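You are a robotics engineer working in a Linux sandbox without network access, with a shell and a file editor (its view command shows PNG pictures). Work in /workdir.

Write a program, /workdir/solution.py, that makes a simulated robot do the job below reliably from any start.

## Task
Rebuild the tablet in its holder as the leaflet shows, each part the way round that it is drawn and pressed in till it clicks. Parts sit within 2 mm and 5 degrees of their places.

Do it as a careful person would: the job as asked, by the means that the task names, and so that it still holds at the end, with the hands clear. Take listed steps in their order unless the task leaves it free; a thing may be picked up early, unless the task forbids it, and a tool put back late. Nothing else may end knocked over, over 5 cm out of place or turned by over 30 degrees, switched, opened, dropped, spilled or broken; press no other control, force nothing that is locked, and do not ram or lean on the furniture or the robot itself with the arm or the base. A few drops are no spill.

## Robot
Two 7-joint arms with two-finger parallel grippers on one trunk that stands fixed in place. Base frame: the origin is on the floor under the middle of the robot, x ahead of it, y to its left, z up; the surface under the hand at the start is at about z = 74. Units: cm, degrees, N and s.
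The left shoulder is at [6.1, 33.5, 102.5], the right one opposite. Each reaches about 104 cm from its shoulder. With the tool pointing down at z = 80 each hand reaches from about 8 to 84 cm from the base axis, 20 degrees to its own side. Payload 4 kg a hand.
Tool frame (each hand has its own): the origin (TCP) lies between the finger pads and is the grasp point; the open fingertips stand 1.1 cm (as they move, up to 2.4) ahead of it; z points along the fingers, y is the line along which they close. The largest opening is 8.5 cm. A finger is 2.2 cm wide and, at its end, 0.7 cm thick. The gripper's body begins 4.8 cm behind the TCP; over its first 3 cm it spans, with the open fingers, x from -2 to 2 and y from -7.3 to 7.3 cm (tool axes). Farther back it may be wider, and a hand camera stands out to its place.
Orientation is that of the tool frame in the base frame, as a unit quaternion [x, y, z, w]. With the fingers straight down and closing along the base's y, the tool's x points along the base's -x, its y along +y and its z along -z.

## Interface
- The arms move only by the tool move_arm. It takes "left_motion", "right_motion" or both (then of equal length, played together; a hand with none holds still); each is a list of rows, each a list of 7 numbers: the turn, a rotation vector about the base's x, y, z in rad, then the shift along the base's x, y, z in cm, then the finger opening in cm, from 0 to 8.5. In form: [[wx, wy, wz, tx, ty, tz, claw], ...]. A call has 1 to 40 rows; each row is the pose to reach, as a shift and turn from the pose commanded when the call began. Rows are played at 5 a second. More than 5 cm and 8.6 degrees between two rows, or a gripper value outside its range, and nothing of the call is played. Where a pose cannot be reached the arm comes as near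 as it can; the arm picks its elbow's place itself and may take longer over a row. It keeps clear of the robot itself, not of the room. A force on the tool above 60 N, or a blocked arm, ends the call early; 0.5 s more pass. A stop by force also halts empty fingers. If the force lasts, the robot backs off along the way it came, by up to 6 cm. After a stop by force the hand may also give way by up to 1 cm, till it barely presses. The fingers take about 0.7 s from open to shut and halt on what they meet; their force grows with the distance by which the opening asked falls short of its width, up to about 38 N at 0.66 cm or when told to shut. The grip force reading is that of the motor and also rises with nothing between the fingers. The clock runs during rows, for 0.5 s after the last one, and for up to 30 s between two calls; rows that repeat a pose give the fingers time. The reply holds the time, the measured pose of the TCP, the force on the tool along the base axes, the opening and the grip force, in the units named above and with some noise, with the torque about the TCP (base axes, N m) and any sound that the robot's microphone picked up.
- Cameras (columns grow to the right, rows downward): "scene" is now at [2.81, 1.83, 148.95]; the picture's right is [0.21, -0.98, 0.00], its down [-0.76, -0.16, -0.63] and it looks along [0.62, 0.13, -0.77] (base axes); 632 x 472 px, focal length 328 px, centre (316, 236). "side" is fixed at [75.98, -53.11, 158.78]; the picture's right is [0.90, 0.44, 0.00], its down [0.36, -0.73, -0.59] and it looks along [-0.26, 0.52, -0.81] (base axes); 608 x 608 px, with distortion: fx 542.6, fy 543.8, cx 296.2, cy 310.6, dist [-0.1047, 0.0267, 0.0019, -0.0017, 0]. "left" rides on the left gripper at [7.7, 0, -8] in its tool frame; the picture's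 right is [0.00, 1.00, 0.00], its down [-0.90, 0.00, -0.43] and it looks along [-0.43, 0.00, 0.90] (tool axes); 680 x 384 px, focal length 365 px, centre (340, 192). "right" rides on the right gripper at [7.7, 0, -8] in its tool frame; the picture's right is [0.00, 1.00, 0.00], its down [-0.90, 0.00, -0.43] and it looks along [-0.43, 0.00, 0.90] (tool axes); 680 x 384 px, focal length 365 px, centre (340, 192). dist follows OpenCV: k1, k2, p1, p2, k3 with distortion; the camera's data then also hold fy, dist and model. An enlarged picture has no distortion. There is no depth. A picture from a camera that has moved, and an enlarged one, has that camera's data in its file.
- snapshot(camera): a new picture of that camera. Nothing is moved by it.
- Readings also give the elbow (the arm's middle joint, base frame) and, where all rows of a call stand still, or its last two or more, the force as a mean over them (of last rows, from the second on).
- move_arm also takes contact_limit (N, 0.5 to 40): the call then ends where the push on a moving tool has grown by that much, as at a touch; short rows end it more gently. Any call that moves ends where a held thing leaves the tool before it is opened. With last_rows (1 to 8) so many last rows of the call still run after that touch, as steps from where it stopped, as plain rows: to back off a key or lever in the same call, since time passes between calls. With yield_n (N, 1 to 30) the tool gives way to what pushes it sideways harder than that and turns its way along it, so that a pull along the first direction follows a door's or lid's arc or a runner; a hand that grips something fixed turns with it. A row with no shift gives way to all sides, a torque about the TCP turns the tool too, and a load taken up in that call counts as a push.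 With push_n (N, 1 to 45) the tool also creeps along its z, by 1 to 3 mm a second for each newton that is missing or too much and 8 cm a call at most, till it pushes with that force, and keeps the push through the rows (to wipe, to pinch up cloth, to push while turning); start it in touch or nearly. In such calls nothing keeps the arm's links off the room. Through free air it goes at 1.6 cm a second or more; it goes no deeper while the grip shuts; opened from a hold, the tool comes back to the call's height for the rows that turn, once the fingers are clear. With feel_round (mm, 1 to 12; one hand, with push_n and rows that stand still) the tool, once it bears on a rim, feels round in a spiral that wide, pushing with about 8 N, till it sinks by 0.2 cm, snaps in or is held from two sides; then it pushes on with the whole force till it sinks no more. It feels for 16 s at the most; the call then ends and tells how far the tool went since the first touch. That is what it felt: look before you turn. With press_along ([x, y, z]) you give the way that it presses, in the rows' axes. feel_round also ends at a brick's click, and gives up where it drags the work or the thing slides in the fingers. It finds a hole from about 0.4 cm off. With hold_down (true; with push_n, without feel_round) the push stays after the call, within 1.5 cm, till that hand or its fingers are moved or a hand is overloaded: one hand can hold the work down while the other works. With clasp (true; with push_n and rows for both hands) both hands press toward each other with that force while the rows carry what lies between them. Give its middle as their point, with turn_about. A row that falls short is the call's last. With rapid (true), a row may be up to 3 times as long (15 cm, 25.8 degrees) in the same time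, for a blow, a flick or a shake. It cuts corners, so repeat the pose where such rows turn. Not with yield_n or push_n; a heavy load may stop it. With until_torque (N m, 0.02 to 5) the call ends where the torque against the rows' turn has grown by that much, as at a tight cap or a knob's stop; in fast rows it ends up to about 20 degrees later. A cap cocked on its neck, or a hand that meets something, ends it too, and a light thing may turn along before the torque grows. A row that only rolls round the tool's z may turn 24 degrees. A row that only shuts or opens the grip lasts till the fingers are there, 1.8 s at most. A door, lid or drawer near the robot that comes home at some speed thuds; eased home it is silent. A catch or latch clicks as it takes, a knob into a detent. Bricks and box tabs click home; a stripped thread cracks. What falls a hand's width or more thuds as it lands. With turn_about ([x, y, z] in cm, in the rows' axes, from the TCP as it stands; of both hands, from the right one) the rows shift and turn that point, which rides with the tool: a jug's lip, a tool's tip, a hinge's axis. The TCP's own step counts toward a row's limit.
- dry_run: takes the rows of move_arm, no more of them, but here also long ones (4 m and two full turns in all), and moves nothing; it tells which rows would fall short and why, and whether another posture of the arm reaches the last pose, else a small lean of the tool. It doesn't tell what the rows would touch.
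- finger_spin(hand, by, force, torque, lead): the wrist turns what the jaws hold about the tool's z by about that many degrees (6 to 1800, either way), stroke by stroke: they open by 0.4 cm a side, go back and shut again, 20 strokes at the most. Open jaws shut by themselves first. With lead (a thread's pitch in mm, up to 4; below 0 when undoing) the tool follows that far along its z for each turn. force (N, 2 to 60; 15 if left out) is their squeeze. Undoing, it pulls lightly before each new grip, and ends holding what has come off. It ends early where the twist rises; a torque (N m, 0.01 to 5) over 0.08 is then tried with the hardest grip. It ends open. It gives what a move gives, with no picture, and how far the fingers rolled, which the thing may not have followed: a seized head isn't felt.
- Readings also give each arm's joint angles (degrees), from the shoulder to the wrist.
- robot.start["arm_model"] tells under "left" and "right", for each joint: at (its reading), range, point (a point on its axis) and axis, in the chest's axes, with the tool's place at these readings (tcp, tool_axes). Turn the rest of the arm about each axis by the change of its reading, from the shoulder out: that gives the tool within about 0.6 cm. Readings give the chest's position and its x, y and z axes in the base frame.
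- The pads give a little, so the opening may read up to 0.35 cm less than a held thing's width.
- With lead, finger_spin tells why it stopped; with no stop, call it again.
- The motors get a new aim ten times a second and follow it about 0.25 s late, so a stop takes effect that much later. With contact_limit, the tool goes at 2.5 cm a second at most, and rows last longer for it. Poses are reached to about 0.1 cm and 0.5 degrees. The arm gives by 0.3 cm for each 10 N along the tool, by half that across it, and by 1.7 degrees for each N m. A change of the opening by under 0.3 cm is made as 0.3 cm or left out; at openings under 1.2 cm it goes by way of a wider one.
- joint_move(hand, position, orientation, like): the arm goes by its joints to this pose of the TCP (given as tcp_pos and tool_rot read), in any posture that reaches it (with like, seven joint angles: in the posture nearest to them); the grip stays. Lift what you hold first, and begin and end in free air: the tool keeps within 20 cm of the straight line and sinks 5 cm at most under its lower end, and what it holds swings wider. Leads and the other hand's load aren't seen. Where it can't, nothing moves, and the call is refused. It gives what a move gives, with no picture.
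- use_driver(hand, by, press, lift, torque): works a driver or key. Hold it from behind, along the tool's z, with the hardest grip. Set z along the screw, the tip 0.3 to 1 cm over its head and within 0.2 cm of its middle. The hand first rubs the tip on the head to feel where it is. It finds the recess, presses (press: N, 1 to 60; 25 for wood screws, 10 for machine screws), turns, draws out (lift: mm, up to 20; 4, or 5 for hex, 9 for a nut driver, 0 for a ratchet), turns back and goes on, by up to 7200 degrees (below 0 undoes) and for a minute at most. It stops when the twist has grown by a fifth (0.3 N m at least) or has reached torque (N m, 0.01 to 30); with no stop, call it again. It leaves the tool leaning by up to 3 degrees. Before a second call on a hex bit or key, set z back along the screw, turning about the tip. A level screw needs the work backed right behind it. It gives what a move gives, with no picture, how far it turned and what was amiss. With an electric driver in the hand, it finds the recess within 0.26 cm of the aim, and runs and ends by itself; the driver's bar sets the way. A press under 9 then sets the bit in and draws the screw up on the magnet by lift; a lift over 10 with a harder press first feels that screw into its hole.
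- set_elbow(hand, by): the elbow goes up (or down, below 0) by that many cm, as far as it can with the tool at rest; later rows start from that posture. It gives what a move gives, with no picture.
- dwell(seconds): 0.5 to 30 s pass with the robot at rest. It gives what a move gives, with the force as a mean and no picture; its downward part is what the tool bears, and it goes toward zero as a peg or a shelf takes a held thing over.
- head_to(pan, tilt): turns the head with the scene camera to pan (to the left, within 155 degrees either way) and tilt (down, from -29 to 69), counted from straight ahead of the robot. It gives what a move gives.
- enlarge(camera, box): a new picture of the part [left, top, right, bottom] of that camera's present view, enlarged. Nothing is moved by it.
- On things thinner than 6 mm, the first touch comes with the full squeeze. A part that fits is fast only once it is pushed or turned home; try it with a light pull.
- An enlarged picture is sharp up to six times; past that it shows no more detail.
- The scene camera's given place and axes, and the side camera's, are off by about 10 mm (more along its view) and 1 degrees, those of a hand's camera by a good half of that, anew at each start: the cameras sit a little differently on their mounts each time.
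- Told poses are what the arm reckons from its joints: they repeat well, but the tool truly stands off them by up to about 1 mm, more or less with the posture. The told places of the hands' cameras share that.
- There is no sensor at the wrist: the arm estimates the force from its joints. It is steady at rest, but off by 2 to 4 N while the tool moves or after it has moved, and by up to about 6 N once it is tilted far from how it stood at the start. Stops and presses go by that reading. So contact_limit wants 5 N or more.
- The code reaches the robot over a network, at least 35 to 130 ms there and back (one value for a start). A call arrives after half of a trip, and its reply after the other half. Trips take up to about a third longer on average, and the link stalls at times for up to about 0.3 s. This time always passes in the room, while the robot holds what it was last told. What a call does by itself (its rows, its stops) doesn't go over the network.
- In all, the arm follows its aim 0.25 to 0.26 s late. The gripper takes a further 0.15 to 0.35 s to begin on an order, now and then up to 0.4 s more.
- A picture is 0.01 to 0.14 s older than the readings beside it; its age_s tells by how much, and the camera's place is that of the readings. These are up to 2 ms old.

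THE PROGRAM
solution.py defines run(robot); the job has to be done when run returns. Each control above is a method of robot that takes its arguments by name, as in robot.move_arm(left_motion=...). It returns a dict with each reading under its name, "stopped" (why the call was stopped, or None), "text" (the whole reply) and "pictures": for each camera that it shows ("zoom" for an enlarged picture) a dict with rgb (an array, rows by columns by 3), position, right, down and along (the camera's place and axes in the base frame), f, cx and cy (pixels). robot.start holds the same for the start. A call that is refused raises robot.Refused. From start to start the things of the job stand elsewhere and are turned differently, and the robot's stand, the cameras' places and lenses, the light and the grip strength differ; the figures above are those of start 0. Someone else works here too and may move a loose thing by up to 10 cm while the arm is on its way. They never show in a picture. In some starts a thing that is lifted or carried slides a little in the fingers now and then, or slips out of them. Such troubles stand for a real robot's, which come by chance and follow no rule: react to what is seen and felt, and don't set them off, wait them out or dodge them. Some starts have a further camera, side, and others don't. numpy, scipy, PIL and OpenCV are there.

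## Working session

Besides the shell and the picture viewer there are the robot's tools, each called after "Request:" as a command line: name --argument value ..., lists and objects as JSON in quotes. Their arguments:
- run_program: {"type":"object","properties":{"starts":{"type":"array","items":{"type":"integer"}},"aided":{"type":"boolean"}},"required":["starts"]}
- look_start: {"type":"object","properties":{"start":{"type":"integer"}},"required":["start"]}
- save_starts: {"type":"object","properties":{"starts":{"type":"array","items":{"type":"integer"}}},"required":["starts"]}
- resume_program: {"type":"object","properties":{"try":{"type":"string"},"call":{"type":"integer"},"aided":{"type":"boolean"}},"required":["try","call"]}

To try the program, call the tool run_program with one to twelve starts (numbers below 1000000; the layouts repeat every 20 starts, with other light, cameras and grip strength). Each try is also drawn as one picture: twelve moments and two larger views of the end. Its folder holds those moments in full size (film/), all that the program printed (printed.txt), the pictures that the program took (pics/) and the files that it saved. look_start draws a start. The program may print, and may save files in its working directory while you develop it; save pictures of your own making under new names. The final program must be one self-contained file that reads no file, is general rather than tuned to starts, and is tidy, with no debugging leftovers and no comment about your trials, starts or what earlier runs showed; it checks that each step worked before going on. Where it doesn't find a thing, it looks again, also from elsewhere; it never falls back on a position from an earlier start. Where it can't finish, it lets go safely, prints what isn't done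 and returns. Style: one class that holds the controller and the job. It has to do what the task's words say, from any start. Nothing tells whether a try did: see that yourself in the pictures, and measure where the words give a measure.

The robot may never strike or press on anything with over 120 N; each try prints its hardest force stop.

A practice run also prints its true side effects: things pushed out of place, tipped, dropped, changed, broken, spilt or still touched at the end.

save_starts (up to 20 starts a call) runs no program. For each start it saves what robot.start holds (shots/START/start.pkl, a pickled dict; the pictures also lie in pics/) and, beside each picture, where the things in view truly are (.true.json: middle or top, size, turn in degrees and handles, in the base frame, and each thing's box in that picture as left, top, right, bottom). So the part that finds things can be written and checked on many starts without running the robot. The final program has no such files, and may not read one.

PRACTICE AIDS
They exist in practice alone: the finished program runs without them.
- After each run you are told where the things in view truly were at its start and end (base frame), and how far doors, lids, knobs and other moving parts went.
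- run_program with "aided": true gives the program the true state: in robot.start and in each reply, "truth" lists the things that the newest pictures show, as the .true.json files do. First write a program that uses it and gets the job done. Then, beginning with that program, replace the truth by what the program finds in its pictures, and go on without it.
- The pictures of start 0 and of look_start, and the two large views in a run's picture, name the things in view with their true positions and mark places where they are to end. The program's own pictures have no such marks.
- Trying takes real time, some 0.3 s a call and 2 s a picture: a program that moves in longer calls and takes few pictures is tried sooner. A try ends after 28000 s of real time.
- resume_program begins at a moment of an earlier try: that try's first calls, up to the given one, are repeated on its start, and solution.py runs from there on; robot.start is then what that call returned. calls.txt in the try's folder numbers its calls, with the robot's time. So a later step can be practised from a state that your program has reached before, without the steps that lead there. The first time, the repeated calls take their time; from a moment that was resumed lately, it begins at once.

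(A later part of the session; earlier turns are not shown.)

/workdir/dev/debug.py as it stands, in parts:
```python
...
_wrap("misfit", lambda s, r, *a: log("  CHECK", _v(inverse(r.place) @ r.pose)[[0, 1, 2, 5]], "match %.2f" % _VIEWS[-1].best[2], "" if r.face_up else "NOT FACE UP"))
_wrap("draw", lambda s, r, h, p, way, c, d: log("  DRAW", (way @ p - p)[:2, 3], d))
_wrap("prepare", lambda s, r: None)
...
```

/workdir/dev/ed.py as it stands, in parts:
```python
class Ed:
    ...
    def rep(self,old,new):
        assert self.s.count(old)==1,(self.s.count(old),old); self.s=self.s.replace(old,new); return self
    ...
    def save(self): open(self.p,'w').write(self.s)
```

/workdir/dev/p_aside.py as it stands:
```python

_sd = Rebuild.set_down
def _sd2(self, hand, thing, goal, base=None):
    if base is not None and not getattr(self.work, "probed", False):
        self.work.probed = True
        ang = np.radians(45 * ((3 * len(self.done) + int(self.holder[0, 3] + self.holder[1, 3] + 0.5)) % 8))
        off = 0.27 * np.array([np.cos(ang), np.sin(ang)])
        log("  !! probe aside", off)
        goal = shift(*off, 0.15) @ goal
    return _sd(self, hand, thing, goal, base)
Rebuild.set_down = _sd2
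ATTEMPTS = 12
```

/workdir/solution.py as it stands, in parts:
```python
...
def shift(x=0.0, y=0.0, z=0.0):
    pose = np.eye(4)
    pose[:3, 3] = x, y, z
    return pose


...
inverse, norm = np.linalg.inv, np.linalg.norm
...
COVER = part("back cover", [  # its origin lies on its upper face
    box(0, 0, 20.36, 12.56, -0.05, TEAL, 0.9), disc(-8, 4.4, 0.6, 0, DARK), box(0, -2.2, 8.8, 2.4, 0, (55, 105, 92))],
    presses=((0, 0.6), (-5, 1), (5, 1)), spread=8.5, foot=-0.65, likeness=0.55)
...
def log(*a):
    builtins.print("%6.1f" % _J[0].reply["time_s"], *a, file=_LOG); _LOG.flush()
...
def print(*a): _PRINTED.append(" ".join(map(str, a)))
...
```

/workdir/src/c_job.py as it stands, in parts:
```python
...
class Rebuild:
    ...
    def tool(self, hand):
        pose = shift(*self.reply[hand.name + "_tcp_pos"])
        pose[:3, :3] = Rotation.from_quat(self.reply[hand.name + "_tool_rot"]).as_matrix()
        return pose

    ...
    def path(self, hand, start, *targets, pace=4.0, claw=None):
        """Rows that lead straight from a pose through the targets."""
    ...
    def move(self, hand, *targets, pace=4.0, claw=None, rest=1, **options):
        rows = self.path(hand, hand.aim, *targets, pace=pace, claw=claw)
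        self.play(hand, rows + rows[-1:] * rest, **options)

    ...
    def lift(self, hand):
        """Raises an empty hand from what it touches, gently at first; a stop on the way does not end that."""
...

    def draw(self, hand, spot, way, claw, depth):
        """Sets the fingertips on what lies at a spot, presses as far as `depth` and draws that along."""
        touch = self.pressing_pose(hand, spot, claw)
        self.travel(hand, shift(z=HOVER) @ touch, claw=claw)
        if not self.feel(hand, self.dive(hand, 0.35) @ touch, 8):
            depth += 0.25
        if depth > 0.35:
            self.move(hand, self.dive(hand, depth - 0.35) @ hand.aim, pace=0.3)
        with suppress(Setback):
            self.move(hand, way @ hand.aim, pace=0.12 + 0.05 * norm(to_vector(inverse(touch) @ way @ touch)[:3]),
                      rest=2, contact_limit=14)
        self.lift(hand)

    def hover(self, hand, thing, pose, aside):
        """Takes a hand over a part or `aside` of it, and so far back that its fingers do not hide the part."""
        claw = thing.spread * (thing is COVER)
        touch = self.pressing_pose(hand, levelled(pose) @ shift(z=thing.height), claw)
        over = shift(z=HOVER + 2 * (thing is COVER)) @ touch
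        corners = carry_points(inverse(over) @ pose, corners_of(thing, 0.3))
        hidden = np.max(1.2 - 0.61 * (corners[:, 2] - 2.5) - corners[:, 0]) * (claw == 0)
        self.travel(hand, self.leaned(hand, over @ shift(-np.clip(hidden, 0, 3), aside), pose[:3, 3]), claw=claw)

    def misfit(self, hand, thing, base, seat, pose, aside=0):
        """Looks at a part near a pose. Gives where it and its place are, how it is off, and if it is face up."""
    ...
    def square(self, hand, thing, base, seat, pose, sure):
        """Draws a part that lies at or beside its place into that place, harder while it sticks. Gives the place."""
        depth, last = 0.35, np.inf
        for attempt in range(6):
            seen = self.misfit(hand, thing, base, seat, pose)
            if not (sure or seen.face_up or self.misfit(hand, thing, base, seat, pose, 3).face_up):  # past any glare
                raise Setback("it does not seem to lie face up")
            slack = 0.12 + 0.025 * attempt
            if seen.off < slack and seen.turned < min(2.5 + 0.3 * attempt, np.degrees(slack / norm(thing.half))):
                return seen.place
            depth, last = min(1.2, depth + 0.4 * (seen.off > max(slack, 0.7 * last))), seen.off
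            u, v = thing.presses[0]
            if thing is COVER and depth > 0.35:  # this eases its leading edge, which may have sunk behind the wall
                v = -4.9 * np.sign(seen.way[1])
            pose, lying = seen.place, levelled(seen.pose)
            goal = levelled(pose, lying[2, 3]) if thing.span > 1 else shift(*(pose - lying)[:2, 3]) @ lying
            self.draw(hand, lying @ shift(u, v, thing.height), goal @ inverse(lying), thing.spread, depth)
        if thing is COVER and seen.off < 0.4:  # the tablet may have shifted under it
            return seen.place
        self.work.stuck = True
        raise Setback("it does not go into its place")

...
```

Request:
run_program --starts '[142,143,149,150]' --aided true

```text
start 142: the program ran to its end; ended at 2054 s after 1356 calls; force stops 0; side effects: none; picture: runs/071_start142/film.png
truly, at the start (base frame, cm): main board middle [60.8, 27.7, 75.7], turned -87.0 degrees; large camera middle [58.1, -18.1, 75.8], turned -100.0 degrees; small camera middle [51.1, -28.5, 75.8], turned -100.0 degrees; card reader middle [56.0, -34.8, 75.7], turned -4.0 degrees; vibration motor middle [46.3, -22.2, 75.7], turned -96.0 degrees; headphone socket middle [52.6, -17.4, 75.8], turned -95.0 degrees; charging board middle [45.6, -27.8, 75.7], turned -96.0 degrees; antenna module middle [57.4, -23.7, 75.7], turned -8.0 degrees; loudspeaker middle [47.0, -16.7, 75.8], turned -96.0 degrees; loudspeaker middle [44.9, -33.3, 75.8], turned -94.0 degrees; tablet battery middle [52.0, 32.1, 75.7], turned -86.0 degrees; tablet battery middle [52.4, 22.5, 75.7], turned -86.0 degrees; wide shield middle [56.7, -29.2, 75.7], turned -7.0 degrees; small shield middle [50.4, -34.1, 75.7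], turned -100.0 degrees; back cover middle [82.1, -26.7, 77.0], turned -102.0 degrees; camera window middle [51.9, -23.0, 75.7], turned -100.0 degrees
truly, at the end (base frame, cm): main board middle [64.2, 2.8, 76.2], turned -90.0 degrees; large camera middle [64.4, 10.0, 76.3], turned -90.0 degrees; card reader middle [61.9, 10.0, 76.2], turned -88.0 degrees; headphone socket middle [64.5, -6.4, 76.2], turned -90.0 degrees; charging board middle [61.6, -6.2, 76.2], turned -92.0 degrees; antenna module middle [59.1, -6.0, 76.2], turned -90.0 degrees; loudspeaker middle [56.2, -6.0, 76.3], turned -90.0 degrees; loudspeaker middle [56.2, 10.0, 76.3], turned -90.0 degrees; tablet battery middle [58.5, -1.1, 76.2], turned -90.0 degrees; tablet battery middle [58.5, 5.1, 76.2], turned -90.0 degrees; wide shield middle [64.2, 5.4, 76.3], turned -90.0 degrees; small shield middle [64.2, 1.4, 76.3], turned -89.0 degrees; back cover middle [60.0, 2.0, 76.6], turned -90.0 degrees; camera window middle [64.4, 10.0, 77.0], turned -90.0 degrees; stand plate middle [57.8, 2.0, 77.0], turned -91.0 degrees; parts board middle [52.6, 27.3, 74.7], turned -87.0 degrees
8 lines; [] ['The tablet is rebuilt.']

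start 143: the program ran to its end; ended at 1757 s after 1185 calls; force stops 0; side effects: none; picture: runs/071_start143/film.png
truly, at the start (base frame, cm): main board middle [68.0, 34.3, 75.7], turned -115.0 degrees; large camera middle [71.6, -17.3, 75.8], turned -115.0 degrees; small camera middle [62.2, -25.5, 75.8], turned -115.0 degrees; card reader middle [65.3, -32.8, 75.7], turned -19.0 degrees; vibration motor middle [59.1, -18.3, 75.7], turned -110.0 degrees; headphone socket middle [66.4, -15.2, 75.8], turned -109.0 degrees; charging board middle [57.0, -23.4, 75.7], turned -110.0 degrees; antenna module middle [69.5, -22.5, 75.7], turned -23.0 degrees; loudspeaker middle [61.2, -13.1, 75.8], turned -111.0 degrees; loudspeaker middle [54.9, -28.6, 75.8], turned -109.0 degrees; tablet battery middle [62.3, 42.3, 75.7], turned -114.0 degrees; tablet battery middle [58.2, 33.6, 75.7], turned -114.0 degrees; wide shield middle [67.4, -27.6, 75.7], turned -21.0 degrees; small shield middle [60.1, -30.7, 75.7], turned -115.0 degrees; back cover middle [86.9, -15.6, 77.0], turned -90.0 degrees; camera window middle [64.3, -20.4, 75.7], turned -115.0 degrees
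truly, at the end (base frame, cm): main board middle [69.2, 7.8, 76.2], turned -90.0 degrees; large camera middle [69.4, 15.0, 76.3], turned -90.0 degrees; small camera middle [69.5, 1.0, 76.2], turned -93.0 degrees; vibration motor middle [64.5, 15.0, 76.2], turned -84.0 degrees; headphone socket middle [69.5, -1.4, 76.2], turned -93.0 degrees; charging board middle [66.6, -1.2, 76.2], turned -89.0 degrees; loudspeaker middle [61.2, 15.0, 76.3], turned -91.0 degrees; loudspeaker middle [61.2, -1.0, 76.3], turned -90.0 degrees; tablet battery middle [63.5, 3.9, 76.2], turned -90.0 degrees; tablet battery middle [63.5, 10.1, 76.2], turned -90.0 degrees; wide shield middle [69.2, 10.4, 76.3], turned -90.0 degrees; small shield middle [69.2, 6.4, 76.3], turned -90.0 degrees; back cover middle [65.0, 7.0, 76.6], turned -90.0 degrees; camera window middle [69.4, 15.0, 77.0], turned -89.0 degrees; stand plate middle [62.8, 7.0, 77.0], turned -90.0 degrees; parts board middle [60.6, 37.8, 74.7], turned -115.0 degrees
7 lines; [] ['The tablet is rebuilt.']

start 149: the program ran to its end; ended at 1899 s after 1300 calls; force stops 1, the hardest at 60 N; side effects: none; picture: runs/071_start149/film.png
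truly, at the start (base frame, cm): main board middle [72.7, 40.1, 75.7], turned -94.0 degrees; large camera middle [76.3, -7.2, 75.8], turned -96.0 degrees; small camera middle [70.0, -18.0, 75.8], turned -96.0 degrees; card reader middle [75.3, -23.9, 75.7], turned 0.0 degrees; vibration motor middle [64.8, -12.1, 75.7], turned -92.0 degrees; headphone socket middle [70.7, -6.8, 75.8], turned -91.0 degrees; charging board middle [64.4, -17.7, 75.7], turned -92.0 degrees; antenna module middle [76.0, -12.8, 75.7], turned -4.0 degrees; loudspeaker middle [65.1, -6.5, 75.8], turned -92.0 degrees; loudspeaker middle [64.1, -23.3, 75.8], turned -90.0 degrees; tablet battery middle [64.5, 45.6, 75.7], turned -93.0 degrees; tablet battery middle [63.8, 36.0, 75.7], turned -93.0 degrees; wide shield middle [75.6, -18.4, 75.7], turned -3.0 degrees; small shield middle [69.7, -23.6, 75.7], turned -96.0 degrees; back cover middle [95.9, -10.3, 77.0], turned -79.0 degrees; camera window middle [70.4, -12.4, 75.7], turned -96.0 degrees
truly, at the end (base frame, cm): main board middle [74.2, 12.8, 76.2], turned -90.0 degrees; large camera middle [74.4, 20.0, 76.3], turned -90.0 degrees; small camera middle [74.5, 6.0, 76.2], turned -92.0 degrees; card reader middle [71.9, 20.0, 76.2], turned -88.0 degrees; vibration motor middle [69.5, 20.0, 76.2], turned -99.0 degrees; headphone socket middle [74.5, 3.6, 76.2], turned -88.0 degrees; charging board middle [71.6, 3.8, 76.2], turned -90.0 degrees; antenna module middle [69.1, 4.0, 76.2], turned -89.0 degrees; loudspeaker middle [66.2, 20.0, 76.3], turned -90.0 degrees; loudspeaker middle [66.2, 4.0, 76.3], turned -89.0 degrees; tablet battery middle [68.5, 8.9, 76.2], turned -90.0 degrees; tablet battery middle [68.5, 15.1, 76.2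], turned -90.0 degrees; wide shield middle [74.2, 15.4, 76.3], turned -90.0 degrees; small shield middle [74.2, 11.4, 76.3], turned -90.0 degrees; back cover middle [70.0, 12.0, 76.6], turned -90.0 degrees; camera window middle [74.4, 19.9, 77.0], turned -88.0 degrees
5 lines; [] ['The tablet is rebuilt.']

start 150: the program ran to its end; ended at 1844 s after 1217 calls; force stops 0; side effects: none; picture: runs/071_start150/film.png
truly, at the start (base frame, cm): main board middle [73.3, 40.0, 75.7], turned -84.0 degrees; large camera middle [60.0, -6.9, 75.8], turned -70.0 degrees; small camera middle [59.1, -19.4, 75.8], turned -71.0 degrees; card reader middle [66.4, -22.5, 75.7], turned 25.0 degrees; vibration motor middle [51.8, -16.3, 75.7], turned -66.0 degrees; headphone socket middle [54.9, -9.0, 75.8], turned -65.0 degrees; charging board middle [53.9, -21.5, 75.7], turned -66.0 degrees; antenna module middle [62.2, -12.1, 75.7], turned 22.0 degrees; loudspeaker middle [49.7, -11.1, 75.8], turned -67.0 degrees; loudspeaker middle [56.0, -26.7, 75.8], turned -65.0 degrees; tablet battery middle [64.2, 43.9, 75.7], turned -83.0 degrees; tablet battery middle [65.2, 34.4, 75.7], turned -83.0 degrees; wide shield middle [64.3, -17.3, 75.7], turned 23.0 degrees; small shield middle [61.2, -24.6, 75.7], turned -71.0 degrees; back cover middle [83.3, -9.5, 77.0], turned -85.0 degrees; camera window middle [57.0, -14.2, 75.7], turned -70.0 degrees
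truly, at the end (base frame, cm): main board middle [64.2, 12.8, 76.2], turned -90.0 degrees; large camera middle [64.4, 20.0, 76.3], turned -90.0 degrees; small camera middle [64.5, 6.0, 76.2], turned -89.0 degrees; card reader middle [61.9, 20.0, 76.2], turned -89.0 degrees; vibration motor middle [59.5, 20.0, 76.2], turned -89.0 degrees; headphone socket middle [64.5, 3.6, 76.2], turned -90.0 degrees; charging board middle [61.6, 3.8, 76.2], turned -88.0 degrees; antenna module middle [59.1, 4.0, 76.2], turned -91.0 degrees; loudspeaker middle [56.2, 20.0, 76.3], turned -91.0 degrees; loudspeaker middle [56.2, 4.0, 76.3], turned -90.0 degrees; tablet battery middle [58.5, 8.9, 76.2], turned -90.0 degrees; tablet battery middle [58.5, 15.1, 76.2], turned -90.0 degrees; wide shield middle [64.2, 15.4, 76.3], turned -90.0 degrees; small shield middle [64.2, 11.4, 76.3], turned -90.0 degrees; back cover middle [60.0, 12.0, 76.6], turned -90.0 degrees; camera window middle [64.4, 20.0, 77.0], turned -89.0 degrees
7 lines; [] ['The tablet is rebuilt.']
```

```bash
cd /workdir && cp backups/solution_v15.py solution.py; cat > dev/draws.py <<'EOF'
import sys,glob,re
tot=ok=0
for d in sorted(glob.glob('/workdir/runs/%03d_start*'%int(sys.argv[1]))):
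    print(d.split('/')[-1]); line=''
    for l in open(d+'/log.txt'):
        w=l.split()
        if len(w)<2: continue
        if w[1]=='STEP':
            if line: print(line)
            line='  %-8s'%(' '.join(w[3:-2])[:8])
        elif w[1]=='PLAN': pass
        elif w[1]=='CHECK':
            v=[float(x) for x in re.findall(r'-?\d+\.\d*',l.split('CHECK')[1].split(']')[0])]
            line+=' (%d,%d,%d)'%(round(100*v[0]),round(100*v[1]),round(v[3]))
        elif w[1]=='DRAW': line+=' >'
        elif w[1]=='PRESS': line+=' P'
        elif w[1]=='RESEAT': line+=' RESEAT'+l.split('off')[1][:5]
        elif w[1]=='!!' and w[2]=='fit_part': line+=' !!'+' '.join(w[3:])[:28]
        elif 'ALONG' in l: line+=' ALONG'
    print(line)
EOF
python3 dev/draws.py 71 | cut -c1-230
```

```text
071_start142
  main boa (-4,-21,0) > (-2,-5,0) P (0,1,0)
  wide shi (20,24,0) > (-1,-3,-1) P (0,-1,0)
  small sh (-25,3,0) > (-20,2,0) > (-18,-3,-1) > (-4,2,1) (1,1,1)
  large ca (3,-6,0) P (-3,-5,0)
  small ca (-6,14,0) > (0,11,0) (-1,1,0)
  vibratio (-18,-14,0) > (3,1,0) P (0,-2,0)
  card rea (31,1,0) > (6,42,-4) > (8,42,-4) > (5,41,-4) > (4,41,-4) > (7,41,-3) > !!it does not go into its plac !!the grip missed it (5,29,-2) > (1,-2,2) P RESEAT 0.04 (-2,3,1)
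  antenna  (-14,19,0) > (1,0,-3) > (-2,1,0) P (0,-1,0)
  charging (0,-21,0) > (-2,-31,3) > (-2,-30,3) > (-2,-31,2) > (-1,-28,2) > (-2,-30,2) > !!it does not go into its plac (-3,1,-1)
  headphon (10,12,0) > (50,38,2) > (28,2,0) > (28,2,0) > (25,2,0) > (24,1,0) P P P !!it does not click in ALONG (2,-2,0) P RESEAT 0.07 (1,0,-1)
  loudspea (-25,-4,-1) > (-28,0,0) > (-26,0,0) > (-25,-1,0) > (-21,-2,0) P P P !!it does not click in (-26,4,0) > (-27,3,0) > (-26,4,0) > (-26,4,0) > (-25,3,0) > (-25,3,0) > !!it does not go into its plac (-1,-2,-1) P RESEAT 0.09 
  loudspea (20,-14,-2) > (27,-5,-3) > (26,-5,-2) > (25,-5,-2) > (25,-4,-2) > (24,-5,-2) > !!it does not go into its plac (0,-1,0) P RESEAT 0.04 (1,0,0)
  battery  (-1,22,-1) > (-2,-4,-1) P P (2,-3,0)
  battery  (1,3,1) P (-1,-2,0)
  back cov (-3,1,0) P P (-4,1,0)
  white pl (-22,20,0) > (1,-2,-1) P (0,1,0)
  camera w (-5,-25,0) > (0,4,0) P (4,-4,0)
071_start143
  main boa !!the left arm stopped: stoppe !!it had to be laid on the tab (83,4,0) > (42,4,0) > (30,-2,0) > (35,5,0) > (3,-2,0) P (4,3,0)
  wide shi (-4,-3,-9) > (-2,-8,-9) > (-5,-2,-8) > (-5,-7,-8) > (-3,-8,-8) > (-2,-6,-8) > !!it does not go into its plac (2,-2,0) P RESEAT 0.05 (-1,-2,0)
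  small sh (-5,-28,0) > (-4,3,0) (-6,-1,0)
  large ca !!it does not lie where it sho (11,-5,-2) > (7,-7,0) P (10,-3,0)
  small ca (-5,1,-2) P (-2,1,-3)
  vibratio (16,-22,0) > (1,3,0) (1,-3,0)
  card rea !!the left arm stopped: stoppe (-2,3,0) P RESEAT 0.03 (1,1,0)
  antenna  (-4,-1,0) P P P !!it does not click in (-4,-3,0) P RESEAT 0.08 (-5,-8,0)
  charging (25,11,0) > (-5,-3,1) P (-4,3,1)
  headphon (-20,8,0) > (-2,6,-2) (-3,1,-2)
  loudspea (-1,-25,0) > (-1,-7,-2) P (0,-3,-1)
  loudspea (16,13,0) > (1,1,-4) > (-1,-3,0) P (-1,-2,0)
  battery  (-39,-1,1) > (-25,-7,1) > (-20,3,0) > (-26,-9,0) > (1,3,-1) (2,0,0)
  battery  (2,0,4) > (2,0,3) > (-2,-2,2) > (1,-1,-1) P P (2,4,0)
  back cov (8,26,1) > (3,3,1) > (3,3,1) P P (8,7,0)
  white pl (-21,-14,1) > (-3,5,0) P (-5,3,0)
  camera w (29,-17,0) > (6,-5,5) > (9,-5,1) P (10,-5,1)
071_start149
  main boa (-60,3,-1) > (-44,-2,0) > (-32,-3,0) > (-30,-5,1) > (-27,-6,0) > (3,2,0) (1,2,0)
  wide shi (-34,-21,1) > (0,-3,0) P (1,-1,0)
  small sh !!the left arm stopped: stoppe (28,-1,2) > (-7,-2,0) P (-4,0,0)
  large ca (-16,11,-2) > (4,-1,-4) > (0,-2,0) P (2,6,0)
  small ca (-1,-17,-4) > (1,-3,-5) > (3,-4,-2) P (0,0,-2)
  vibratio (5,34,-1) > (5,25,0) > (3,24,0) > (6,15,0) P P P !!it does not click in ALONG ALONG !!the grip missed it (31,5,0) > (27,3,0) > (-3,-4,0) P RESEAT 0.38 > RESEAT 0.06 (0,-1,0)
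  card rea (-26,2,1) > (-34,1,1) > (-28,-12,2) > (6,1,2) (1,0,2)
  antenna  (17,-15,1) > (-4,1,1) P (1,0,1)
  charging (-5,21,0) > (-1,29,0) > (0,-1,0) P (-3,-2,2)
  headphon (-20,-23,-1) > (0,1,2) (1,0,2)
  loudspea (22,-4,0) > (29,1,-1) > (28,2,-1) > (27,1,-1) > (26,-4,0) > (25,0,0) > !!it does not go into its plac (3,1,0) P RESEAT 0.05 (0,1,0)
  loudspea (-16,14,-1) > (-16,16,0) > (-15,13,0) > (-18,16,0) > (-19,-7,0) P P P (0,0,0)
  battery  (-1,-30,0) > (-3,3,1) P P (-2,0,0)
  battery  (4,2,1) P P (0,0,0)
  back cov (7,32,0) > (3,-2,0) P (5,4,0)
  white pl (15,-19,1) > (-5,1,-1) P (-1,1,0)
  camera w (-3,30,0) > (4,3,2) P (-2,6,2)
071_start150
  main boa (25,0,0) > (19,-3,1) > (-3,-4,0) P (-4,0,0)
  wide shi (-22,23,0) > (-35,-1,0) > (-33,1,0) > (-34,-1,0) > (-34,0,0) > (-35,0,0) > !!it does not go into its plac (8,0,-1) P RESEAT 0.01 (7,3,0)
  small sh (-2,-29,4) > (8,-1,0) P (5,-1,0)
  large ca (9,-1,0) P (6,-3,0)
  small ca (-17,-8,2) > (1,7,1) (1,1,1)
  vibratio (15,-18,0) > (3,-1,0) (-1,0,0)
  card rea (-5,23,0) > (-3,32,1) > (-4,31,2) > (-5,30,1) > (-4,28,1) > (-4,27,1) > !!it does not go into its plac !!there is no room for the fin (0,32,0) > (2,20,1) > (2,5,1) P (1,2,1)
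  antenna  (-12,-21,0) > (3,1,-1) P (0,1,-1)
  charging (28,0,0) > (23,-3,-2) > (-11,3,2) (-4,1,2)
  headphon (-21,19,0) > (-75,-11,10) > (-67,-1,3) > (-62,0,3) > (-58,0,1) > (-53,4,6) > !!it does not go into its plac !!the left arm stopped: stoppe (-2,0,-3) > (3,-4,0) P RESEAT 0.10 (3,2,1)
  loudspea (0,-29,0) > (1,-50,1) > (-2,-3,-3) P P (1,-2,-2)
  loudspea (9,17,-1) > (4,28,-1) > (3,26,-2) > (3,27,-2) > (3,27,-1) > (2,28,-2) > !!it does not go into its plac (1,-1,0) P RESEAT 0.03 (4,1,0)
  battery  (-22,-2,0) > (-24,-1,0) > (-29,-4,0) > (-27,-8,0) > (-20,3,0) P P (2,0,0)
  battery  (-3,-2,0) P (2,-1,0)
  back cov (0,3,0) P P (2,3,0)
  white pl (1,-3,0) P (-2,-1,0)
  camera w (33,2,0) > (-6,-3,8) > (-1,-2,1) P (-1,0,1)
```

```bash
cd /workdir && awk '/STEP 11 /,/STEP 12 /' runs/071_start142/log.txt | grep -A46 "probe aside" | cut -c1-130 | grep -v "refresh\|slid" | tail -38; awk '/STEP 8 /,/STEP 9 /' runs/071_start142/log.txt | grep -A60 "probe aside" | cut -c1-130 | grep -v "refresh\|slid" | tail -38
```

```text
1544.8       ['set_down'] r err [0.   0.04 0.01] F [ 0.9  1.1 -0.9] w 2.21 20.3 q [ 17  52 -21  79  21  53 -44]
1546.3       ['release'] r err [0.   0.05 0.02] F [ 1.1  1.1 -0.7] w 2.53 0.1 q [ 17  52 -21  79  21  53 -44]
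1547.9       ['lift'] r err [0.01 0.04 0.06] F [0.7 1.8 0.9] w 2.53 0.1 q [ 16  48 -22  77  20  58 -43]
1548.9       ['hover'] r err [ 0.02  0.01 -0.02] F [0.8 1.5 0.2] w 0.0 30.3 q [ 17  49 -22  76  20  59 -43]
1548.9   CHECK [ 0.2  -0.14 -0.   -2.27] match 0.96 
1550.5       ['draw'] r err [0.06 0.1  0.03] F [0.8 1.6 0.4] w 0.0 30.6 q [ 17  49 -22  76  19  59 -44]
1554.3   !! play the right arm stopped: stopped in row 15 (right hand): the force on the tool changed by as much as was asked; the
1554.3       ['feel'] r err [0. 0. 0.] F [0.2 1.8 1.2] w 0.0 29.8 q [ 18  52 -20  78  20  54 -45]
1555.3       ['draw'] r err [0.04 0.01 0.24] F [-0.5  1.2  4.2] w 0.0 30.4 q [ 18  52 -20  78  20  54 -45]
1556.8       ['draw'] r err [-0.03 -0.08  0.25] F [-1.   1.1  4.7] w 0.0 30.6 q [ 18  52 -21  77  21  54 -43]
1558.4       ['lift'] r err [-0.02  0.02  0.07] F [ 0.9  1.8 -0.4] w 0.0 30.3 q [ 17  49 -21  75  19  59 -42]
1558.4   DRAW [0.14 0.2 ] 0.35
1559.5       ['hover'] r err [ 0.03 -0.07  0.01] F [ 1.1  2.1 -0.4] w 0.0 30.2 q [ 17  48 -21  76  19  59 -42]
1559.5   CHECK [ 0.27 -0.05 -0.   -2.53] match 0.91 
1561.0       ['draw'] r err [ 0.01 -0.    0.  ] F [ 1.6  2.4 -0.5] w 0.0 30.9 q [ 17  48 -21  76  18  59 -44]
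1564.8   !! play the right arm stopped: stopped in row 15 (right hand): the force on the tool changed by as much as was asked; the
1564.8       ['feel'] r err [0. 0. 0.] F [2.1 1.1 1.1] w 0.0 30.9 q [ 18  52 -20  78  19  53 -44]
1566.3       ['draw'] r err [0.12 0.06 0.63] F [ 0.3  0.5 10. ] w 0.0 30.6 q [ 18  52 -19  78  19  53 -45]
1567.9       ['draw'] r err [ 0.08 -0.15  0.62] F [-1.4 -2.6 12.4] w 0.0 30.4 q [ 18  52 -20  78  20  53 -43]
1569.8       ['lift'] r err [0.02 0.02 0.05] F [-0.5  1.5 -0.8] w 0.0 29.7 q [ 17  48 -21  76  18  58 -41]
1569.8   DRAW [0.05 0.27] 0.75
1570.8       ['hover'] r err [0.01 0.02 0.01] F [ 0.1  1.1 -0.4] w 0.0 30.7 q [ 17  48 -21  76  18  58 -42]
1570.8   CHECK [ 0.26 -0.05 -0.   -2.4 ] match 0.91 
1572.4       ['draw'] r err [ 0.04  0.06 -0.06] F [-0.5  1.8 -0.3] w 0.0 30.2 q [ 18  48 -20  76  18  59 -43]
1576.2   !! play the right arm stopped: stopped in row 15 (right hand): the force on the tool changed by as much as was asked; the
1576.2       ['feel'] r err [0. 0. 0.] F [1.2 1.5 0.7] w 0.0 29.9 q [ 18  52 -19  78  18  53 -44]
1577.8       ['draw'] r err [0.17 0.1  1.01] F [-0.8  0.5 15.5] w 0.0 30.4 q [ 18  52 -18  79  18  52 -44]
1579.2       ['draw'] r err [ 0.12 -0.1   1.01] F [-3.4 -2.  17. ] w 0.0 30.3 q [ 18  52 -19  78  19  53 -42]
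1581.3       ['lift'] r err [ 0.03 -0.02  0.  ] F [ 1.5  0.6 -0.3] w 0.0 30.4 q [ 18  48 -20  76  17  58 -41]
1581.3   DRAW [0.06 0.26] 1.15
1582.4       ['hover'] r err [-0.02 -0.02 -0.01] F [ 1.7  0.4 -0.1] w 0.0 30.9 q [ 18  48 -20  76  17  59 -41]
1582.4   CHECK [ 0.25 -0.05 -0.   -2.3 ] match 0.91 
1583.9       ['draw'] r err [ 0.01 -0.   -0.03] F [ 1.1  0.9 -0.4] w 0.0 30.0 q [ 18  48 -19  76  17  59 -43]
1587.5       ['feel'] r err [0.01 0.08 0.34] F [-1.5  0.5  6. ] w 0.0 30.6 q [ 19  52 -18  78  18  53 -44]
1589.0       ['draw'] r err [0.14 0.15 1.17] F [-2.4 -0.2 17.9] w 0.0 30.2 q [ 19  51 -18  78  18  52 -44]
1590.4       ['draw'] r err [ 0.1  -0.05  1.16] F [-4.5 -2.7 19.5] w 0.0 29.9 q [ 19  52 -18  78  18  53 -42]
1592.5       ['lift'] r err [-0.02  0.05 -0.02] F [ 1.4  0.8 -0.8] w 0.0 30.1 q [ 18  48 -20  76  18  59 -41]
1592.5   DRAW [0.05 0.25] 1.2
 829.5       ['hover'] r err [ 0.04  0.02 -0.04] F [-0.5  1.6 -0.3] w 0.0 31.1 q [ 10  58 -38  62  34  70  44]
 829.5   CHECK [-0.02 -0.31 -0.    2.95] match 0.87 
 831.3       ['draw'] r err [ 0.03 -0.03 -0.05] F [ 0.2  1.5 -0.5] w 0.0 31.2 q [ 10  58 -39  63  34  70  47]
 835.0   !! play the right arm stopped: stopped in row 15 (right hand): the force on the tool changed by as much as was asked; the
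 835.0       ['feel'] r err [0. 0. 0.] F [-0.9  1.3  1.3] w 0.0 30.9 q [ 10  61 -37  65  36  65  46]
 836.4       ['draw'] r err [0.12 0.07 0.62] F [-1.6  0.6  9.2] w 0.0 30.6 q [ 10  61 -37  65  36  64  46]
 838.1       ['draw'] r err [-0.05  0.08  0.61] F [-4.9  0.6  9.7] w 0.0 30.4 q [ 10  61 -36  64  35  64  44]
 839.9       ['lift'] r err [0.01 0.   0.04] F [ 1.7  1.4 -0.7] w 0.0 31.0 q [ 10  58 -37  62  33  69  45]
 839.9   DRAW [ 0.31 -0.02] 0.75
 841.0       ['hover'] r err [-0.03  0.03 -0.04] F [ 1.7  1.6 -0.4] w 0.0 30.7 q [ 10  58 -37  62  33  70  45]
 841.0   CHECK [-0.02 -0.3  -0.    2.81] match 0.86 
 842.9       ['draw'] r err [ 0.04 -0.03  0.01] F [1.1 0.9 0. ] w 0.0 30.7 q [ 10  58 -38  63  34  69  47]
 846.7   !! play the right arm stopped: stopped in row 15 (right hand): the force on the tool changed by as much as was asked; the
 846.7       ['feel'] r err [0. 0. 0.] F [0.6 1.2 0.7] w 0.0 30.5 q [ 10  61 -36  65  35  64  46]
 848.3       ['draw'] r err [0.18 0.1  1.  ] F [-0.5  0.8 12.6] w 0.0 31.0 q [ 10  61 -36  66  35  64  46]
 850.0       ['draw'] r err [-0.02  0.12  0.96] F [-4.  -0.4 14.5] w 0.0 29.8 q [ 10  61 -36  65  34  64  44]
 852.0       ['lift'] r err [ 0.01  0.   -0.01] F [1.  2.3 0.2] w 0.0 30.7 q [ 10  58 -36  63  32  69  45]
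 852.0   DRAW [ 0.3  -0.02] 1.15
 853.1       ['hover'] r err [-0.01  0.03 -0.07] F [0.3 2.  0. ] w 0.0 31.0 q [ 10  58 -36  62  32  69  46]
 853.1   CHECK [-0.02 -0.31 -0.    2.42] match 0.89 
 854.8       ['draw'] r err [ 0.05  0.03 -0.03] F [0.4 1.8 0.7] w 0.0 30.7 q [ 10  58 -37  63  33  69  47]
 858.4       ['feel'] r err [0.05 0.06 0.37] F [-0.3  0.7  4.5] w 0.0 30.9 q [ 10  61 -35  65  34  64  46]
 859.9       ['draw'] r err [0.21 0.15 1.19] F [-1.5  0.2 16.7] w 0.0 29.8 q [ 10  61 -35  65  34  63  46]
 861.5       ['draw'] r err [-0.    0.18  1.18] F [-3.8  0.  19.5] w 0.0 30.3 q [ 11  61 -35  65  33  64  44]
 863.6       ['lift'] r err [ 0.01  0.03 -0.05] F [0.5 1.6 0.4] w 0.0 30.6 q [ 10  57 -36  63  32  68  46]
 863.6   DRAW [ 0.31 -0.03] 1.2
 864.6       ['hover'] r err [ 0.01  0.02 -0.05] F [0.6 1.3 0.2] w 0.0 30.0 q [ 11  58 -35  62  31  69  46]
 864.6   CHECK [-0.01 -0.28 -0.    2.15] match 0.90 
 866.4       ['draw'] r err [ 0.01 -0.   -0.05] F [ 0.8  1.3 -0.3] w 0.0 30.8 q [ 10  58 -37  63  33  69  47]
 870.1       ['feel'] r err [0.05 0.01 0.35] F [-1.4  0.6  5.4] w 0.0 30.6 q [ 10  61 -36  65  34  64  46]
 871.5       ['draw'] r err [0.21 0.11 1.17] F [-2.2  0.3 18. ] w 0.0 30.2 q [ 10  60 -35  66  34  63  45]
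 873.3       ['draw'] r err [0.   0.15 1.15] F [-5.   0.2 16.2] w 0.0 30.1 q [ 10  61 -35  65  34  64  44]
 875.5       ['lift'] r err [ 0.01  0.04 -0.01] F [ 1.2  1.6 -0.7] w 0.0 31.1 q [ 10  57 -36  63  32  69  46]
 875.5   DRAW [ 0.28 -0.02] 1.2
 876.5       ['hover'] r err [-0.02  0.02 -0.1 ] F [ 0.6  1.2 -0.8] w 0.0 31.2 q [ 10  58 -36  62  32  69  46]
 876.5   CHECK [-0.02 -0.3  -0.    1.8 ] match 0.89 
 878.2       ['draw'] r err [-0.01 -0.01 -0.09] F [ 0.8  1.5 -1.1] w 0.0 30.3 q [ 10  58 -36  63  32  69  47]
 881.9       ['feel'] r err [ 0.15 -0.03  0.33] F [0.4 1.2 4.8] w 0.0 30.0 q [ 10  60 -34  65  33  63  46]
```

```bash
cd /workdir && cat dev/ed.py && python3 - <<'EOF'
import sys; sys.path.insert(0,'dev')
from ed import Ed
e=Ed('src/c_job.py')
e.rep('''    def draw(self, hand, spot, way, claw, depth):
        """Sets the fingertips on what lies at a spot, presses as far as `depth` and draws that along."""
''','''    def draw(self, hand, spot, way, claw, depth, exact=False):
        """Sets the fingertips on what lies at a spot, presses as far as `depth` and draws that along."""
''')
e.rep('''                      rest=2, contact_limit=14)
        self.lift(hand)
''','''                      rest=2, contact_limit=14)
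            if exact:
                self.catch_up(hand, way @ touch)
        self.lift(hand)

    def catch_up(self, hand, goal):
        """Makes up for the arm's give till pressing fingertips have reached a goal, and eases them off there."""
        for _ in range(4):
            lag = (goal - self.tool(hand))[:2, 3]
            if norm(lag) > 0.07:
                self.move(hand, shift(*lag) @ hand.aim, pace=0.15, rest=2, contact_limit=14)
        self.move(hand, shift(*(self.tool(hand) - hand.aim)[:3, 3]) @ hand.aim, pace=0.25, rest=0)
''')
e.rep('''goal @ inverse(lying), thing.spread, depth)''','''goal @ inverse(lying), thing.spread, depth,
                      exact=depth > 0.35 and thing is not COVER)''')
e.save()
EOF
sed -i 's/lambda s, r, h, p, way, c, d: log("  DRAW"/lambda s, r, h, p, way, c, d, exact=0: log("  DRAW"/' dev/debug.py
python3 dev/build.py dev/p_aside.py
```

```text
class Ed:
    def __init__(self,p): self.p=p; self.s=open(p).read()
    def rep(self,old,new):
        assert self.s.count(old)==1,(self.s.count(old),old); self.s=self.s.replace(old,new); return self
    def between(self,a,b,new):
        i=self.s.index(a); j=self.s.index(b,i); self.s=self.s[:i]+new+self.s[j:]; return self
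    def save(self): open(self.p,'w').write(self.s)
```

Request:
run_program --starts '[142,143,149,150]' --aided true

```text
start 142: the program ran to its end; ended at 2581 s after 1555 calls; force stops 0; side effects: none; picture: runs/072_start142/film.png
truly, at the start (base frame, cm): main board middle [60.8, 27.7, 75.7], turned -87.0 degrees; large camera middle [58.1, -18.1, 75.8], turned -100.0 degrees; small camera middle [51.1, -28.5, 75.8], turned -100.0 degrees; card reader middle [56.0, -34.8, 75.7], turned -4.0 degrees; vibration motor middle [46.3, -22.2, 75.7], turned -96.0 degrees; headphone socket middle [52.6, -17.4, 75.8], turned -95.0 degrees; charging board middle [45.6, -27.8, 75.7], turned -96.0 degrees; antenna module middle [57.4, -23.7, 75.7], turned -8.0 degrees; loudspeaker middle [47.0, -16.7, 75.8], turned -96.0 degrees; loudspeaker middle [44.9, -33.3, 75.8], turned -94.0 degrees; tablet battery middle [52.0, 32.1, 75.7], turned -86.0 degrees; tablet battery middle [52.4, 22.5, 75.7], turned -86.0 degrees; wide shield middle [56.7, -29.2, 75.7], turned -7.0 degrees; small shield middle [50.4, -34.1, 75.7], turned -100.0 degrees; back cover middle [82.1, -26.7, 77.0], turned -102.0 degrees; camera window middle [51.9, -23.0, 75.7], turned -100.0 degrees
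truly, at the end (base frame, cm): main board middle [64.2, 2.8, 76.2], turned -90.0 degrees; large camera middle [64.4, 10.0, 76.3], turned -89.0 degrees; card reader middle [61.9, 10.0, 76.2], turned -88.0 degrees; headphone socket middle [64.5, -6.4, 76.2], turned -89.0 degrees; charging board middle [61.6, -6.2, 76.2], turned -91.0 degrees; antenna module middle [60.9, -5.8, 74.5], turned -16.0 degrees; loudspeaker middle [56.2, 10.0, 76.3], turned -90.0 degrees; loudspeaker middle [56.2, -6.0, 76.3], turned -89.0 degrees; tablet battery middle [58.5, -1.1, 76.2], turned -90.0 degrees; tablet battery middle [58.5, 5.1, 76.2], turned -90.0 degrees; wide shield middle [64.2, 5.4, 76.3], turned -90.0 degrees; small shield middle [64.2, 1.4, 76.3], turned -89.0 degrees; back cover middle [60.0, 2.0, 76.6], turned -90.0 degrees; camera window middle [64.4, 10.1, 77.0], turned -90.0 degrees; stand plate middle [57.8, 2.0, 77.1], turned -91.0 degrees; parts board middle [52.6, 27.3, 74.7], turned -87.0 degrees
17 lines; ['GAVE UP antenna'] ['The tablet is rebuilt.']

start 143: the program ran to its end; ended at 2407 s after 1554 calls; force stops 0; side effects: none; picture: runs/072_start143/film.png
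truly, at the start (base frame, cm): main board middle [68.0, 34.3, 75.7], turned -115.0 degrees; large camera middle [71.6, -17.3, 75.8], turned -115.0 degrees; small camera middle [62.2, -25.5, 75.8], turned -115.0 degrees; card reader middle [65.3, -32.8, 75.7], turned -19.0 degrees; vibration motor middle [59.1, -18.3, 75.7], turned -110.0 degrees; headphone socket middle [66.4, -15.2, 75.8], turned -109.0 degrees; charging board middle [57.0, -23.4, 75.7], turned -110.0 degrees; antenna module middle [69.5, -22.5, 75.7], turned -23.0 degrees; loudspeaker middle [61.2, -13.1, 75.8], turned -111.0 degrees; loudspeaker middle [54.9, -28.6, 75.8], turned -109.0 degrees; tablet battery middle [62.3, 42.3, 75.7], turned -114.0 degrees; tablet battery middle [58.2, 33.6, 75.7], turned -114.0 degrees; wide shield middle [67.4, -27.6, 75.7], turned -21.0 degrees; small shield middle [60.1, -30.7, 75.7], turned -115.0 degrees; back cover middle [86.9, -15.6, 77.0], turned -90.0 degrees; camera window middle [64.3, -20.4, 75.7], turned -115.0 degrees
truly, at the end (base frame, cm): main board middle [69.2, 7.8, 76.2], turned -90.0 degrees; large camera middle [69.4, 15.0, 76.3], turned -90.0 degrees; small camera middle [69.5, 1.0, 76.2], turned -91.0 degrees; vibration motor middle [64.5, 15.0, 76.2], turned -89.0 degrees; headphone socket middle [69.5, -1.4, 76.2], turned -89.0 degrees; charging board middle [66.6, -1.2, 76.2], turned -89.0 degrees; loudspeaker middle [61.2, 15.0, 76.3], turned -91.0 degrees; loudspeaker middle [61.2, -1.0, 76.3], turned -89.0 degrees; tablet battery middle [63.5, 3.9, 76.2], turned -90.0 degrees; tablet battery middle [63.5, 10.1, 76.2], turned -90.0 degrees; wide shield middle [69.2, 10.4, 76.3], turned -90.0 degrees; small shield middle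 [69.2, 6.4, 76.3], turned -90.0 degrees; back cover middle [65.0, 7.0, 76.6], turned -90.0 degrees; camera window middle [69.5, 15.0, 77.0], turned -90.0 degrees; stand plate middle [62.8, 7.0, 77.0], turned -90.0 degrees; parts board middle [60.6, 37.8, 74.7], turned -115.0 degrees
11 lines; [] ['The tablet is rebuilt.']

start 149: the program ran to its end; ended at 2064 s after 1416 calls; force stops 2, the hardest at 60 N; side effects: none; picture: runs/072_start149/film.png
truly, at the start (base frame, cm): main board middle [72.7, 40.1, 75.7], turned -94.0 degrees; large camera middle [76.3, -7.2, 75.8], turned -96.0 degrees; small camera middle [70.0, -18.0, 75.8], turned -96.0 degrees; card reader middle [75.3, -23.9, 75.7], turned 0.0 degrees; vibration motor middle [64.8, -12.1, 75.7], turned -92.0 degrees; headphone socket middle [70.7, -6.8, 75.8], turned -91.0 degrees; charging board middle [64.4, -17.7, 75.7], turned -92.0 degrees; antenna module middle [76.0, -12.8, 75.7], turned -4.0 degrees; loudspeaker middle [65.1, -6.5, 75.8], turned -92.0 degrees; loudspeaker middle [64.1, -23.3, 75.8], turned -90.0 degrees; tablet battery middle [64.5, 45.6, 75.7], turned -93.0 degrees; tablet battery middle [63.8, 36.0, 75.7], turned -93.0 degrees; wide shield middle [75.6, -18.4, 75.7], turned -3.0 degrees; small shield middle [69.7, -23.6, 75.7], turned -96.0 degrees; back cover middle [95.9, -10.3, 77.0], turned -79.0 degrees; camera window middle [70.4, -12.4, 75.7], turned -96.0 degrees
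truly, at the end (base frame, cm): main board middle [74.2, 12.8, 76.2], turned -90.0 degrees; large camera middle [74.4, 20.0, 76.3], turned -89.0 degrees; small camera middle [74.5, 6.0, 76.2], turned -86.0 degrees; card reader middle [71.9, 20.0, 76.2], turned -92.0 degrees; vibration motor middle [69.5, 20.0, 76.2], turned -74.0 degrees; headphone socket middle [74.5, 3.6, 76.2], turned -89.0 degrees; charging board middle [71.6, 3.8, 76.2], turned -90.0 degrees; antenna module middle [69.1, 4.0, 76.2], turned -90.0 degrees; loudspeaker middle [66.2, 20.0, 76.3], turned -90.0 degrees; loudspeaker middle [66.2, 4.0, 76.3], turned -91.0 degrees; tablet battery middle [68.5, 8.9, 76.2], turned -90.0 degrees; tablet battery middle [68.5, 15.1, 76.2], turned -90.0 degrees; wide shield middle [74.2, 15.4, 76.3], turned -90.0 degrees; small shield middle [74.2, 11.4, 76.3], turned -90.0 degrees; back cover middle [70.0, 12.0, 76.6], turned -90.0 degrees; camera window middle [74.4, 20.0, 77.0], turned -90.0 degrees
6 lines; [] ['The tablet is rebuilt.']

start 150: the program ran to its end; ended at 1522 s after 1038 calls; force stops 0; side effects: none; picture: runs/072_start150/film.png
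truly, at the start (base frame, cm): main board middle [73.3, 40.0, 75.7], turned -84.0 degrees; large camera middle [60.0, -6.9, 75.8], turned -70.0 degrees; small camera middle [59.1, -19.4, 75.8], turned -71.0 degrees; card reader middle [66.4, -22.5, 75.7], turned 25.0 degrees; vibration motor middle [51.8, -16.3, 75.7], turned -66.0 degrees; headphone socket middle [54.9, -9.0, 75.8], turned -65.0 degrees; charging board middle [53.9, -21.5, 75.7], turned -66.0 degrees; antenna module middle [62.2, -12.1, 75.7], turned 22.0 degrees; loudspeaker middle [49.7, -11.1, 75.8], turned -67.0 degrees; loudspeaker middle [56.0, -26.7, 75.8], turned -65.0 degrees; tablet battery middle [64.2, 43.9, 75.7], turned -83.0 degrees; tablet battery middle [65.2, 34.4, 75.7], turned -83.0 degrees; wide shield middle [64.3, -17.3, 75.7], turned 23.0 degrees; small shield middle [61.2, -24.6, 75.7], turned -71.0 degrees; back cover middle [83.3, -9.5, 77.0], turned -85.0 degrees; camera window middle [57.0, -14.2, 75.7], turned -70.0 degrees
truly, at the end (base frame, cm): main board middle [64.2, 12.9, 76.2], turned -90.0 degrees; large camera middle [64.4, 20.1, 76.3], turned -90.0 degrees; small camera middle [64.5, 6.1, 76.2], turned -93.0 degrees; card reader middle [61.9, 20.1, 76.2], turned -89.0 degrees; vibration motor middle [59.5, 20.1, 76.2], turned -77.0 degrees; headphone socket middle [64.5, 3.7, 76.2], turned -88.0 degrees; charging board middle [61.6, 3.9, 76.2], turned -88.0 degrees; antenna module middle [59.1, 4.1, 76.2], turned -90.0 degrees; loudspeaker middle [56.2, 20.1, 76.3], turned -89.0 degrees; loudspeaker middle [56.2, 4.1, 76.3], turned -89.0 degrees; tablet battery middle [58.5, 9.0, 76.2], turned -90.0 degrees; tablet battery middle [58.5, 15.2, 76.2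], turned -90.0 degrees; wide shield middle [64.2, 15.5, 76.3], turned -90.0 degrees; small shield middle [64.2, 11.5, 76.3], turned -90.0 degrees; back cover middle [60.0, 12.1, 76.6], turned -90.0 degrees; camera window middle [64.4, 20.1, 77.0], turned -87.0 degrees
4 lines; [] ['The tablet is rebuilt.']
```

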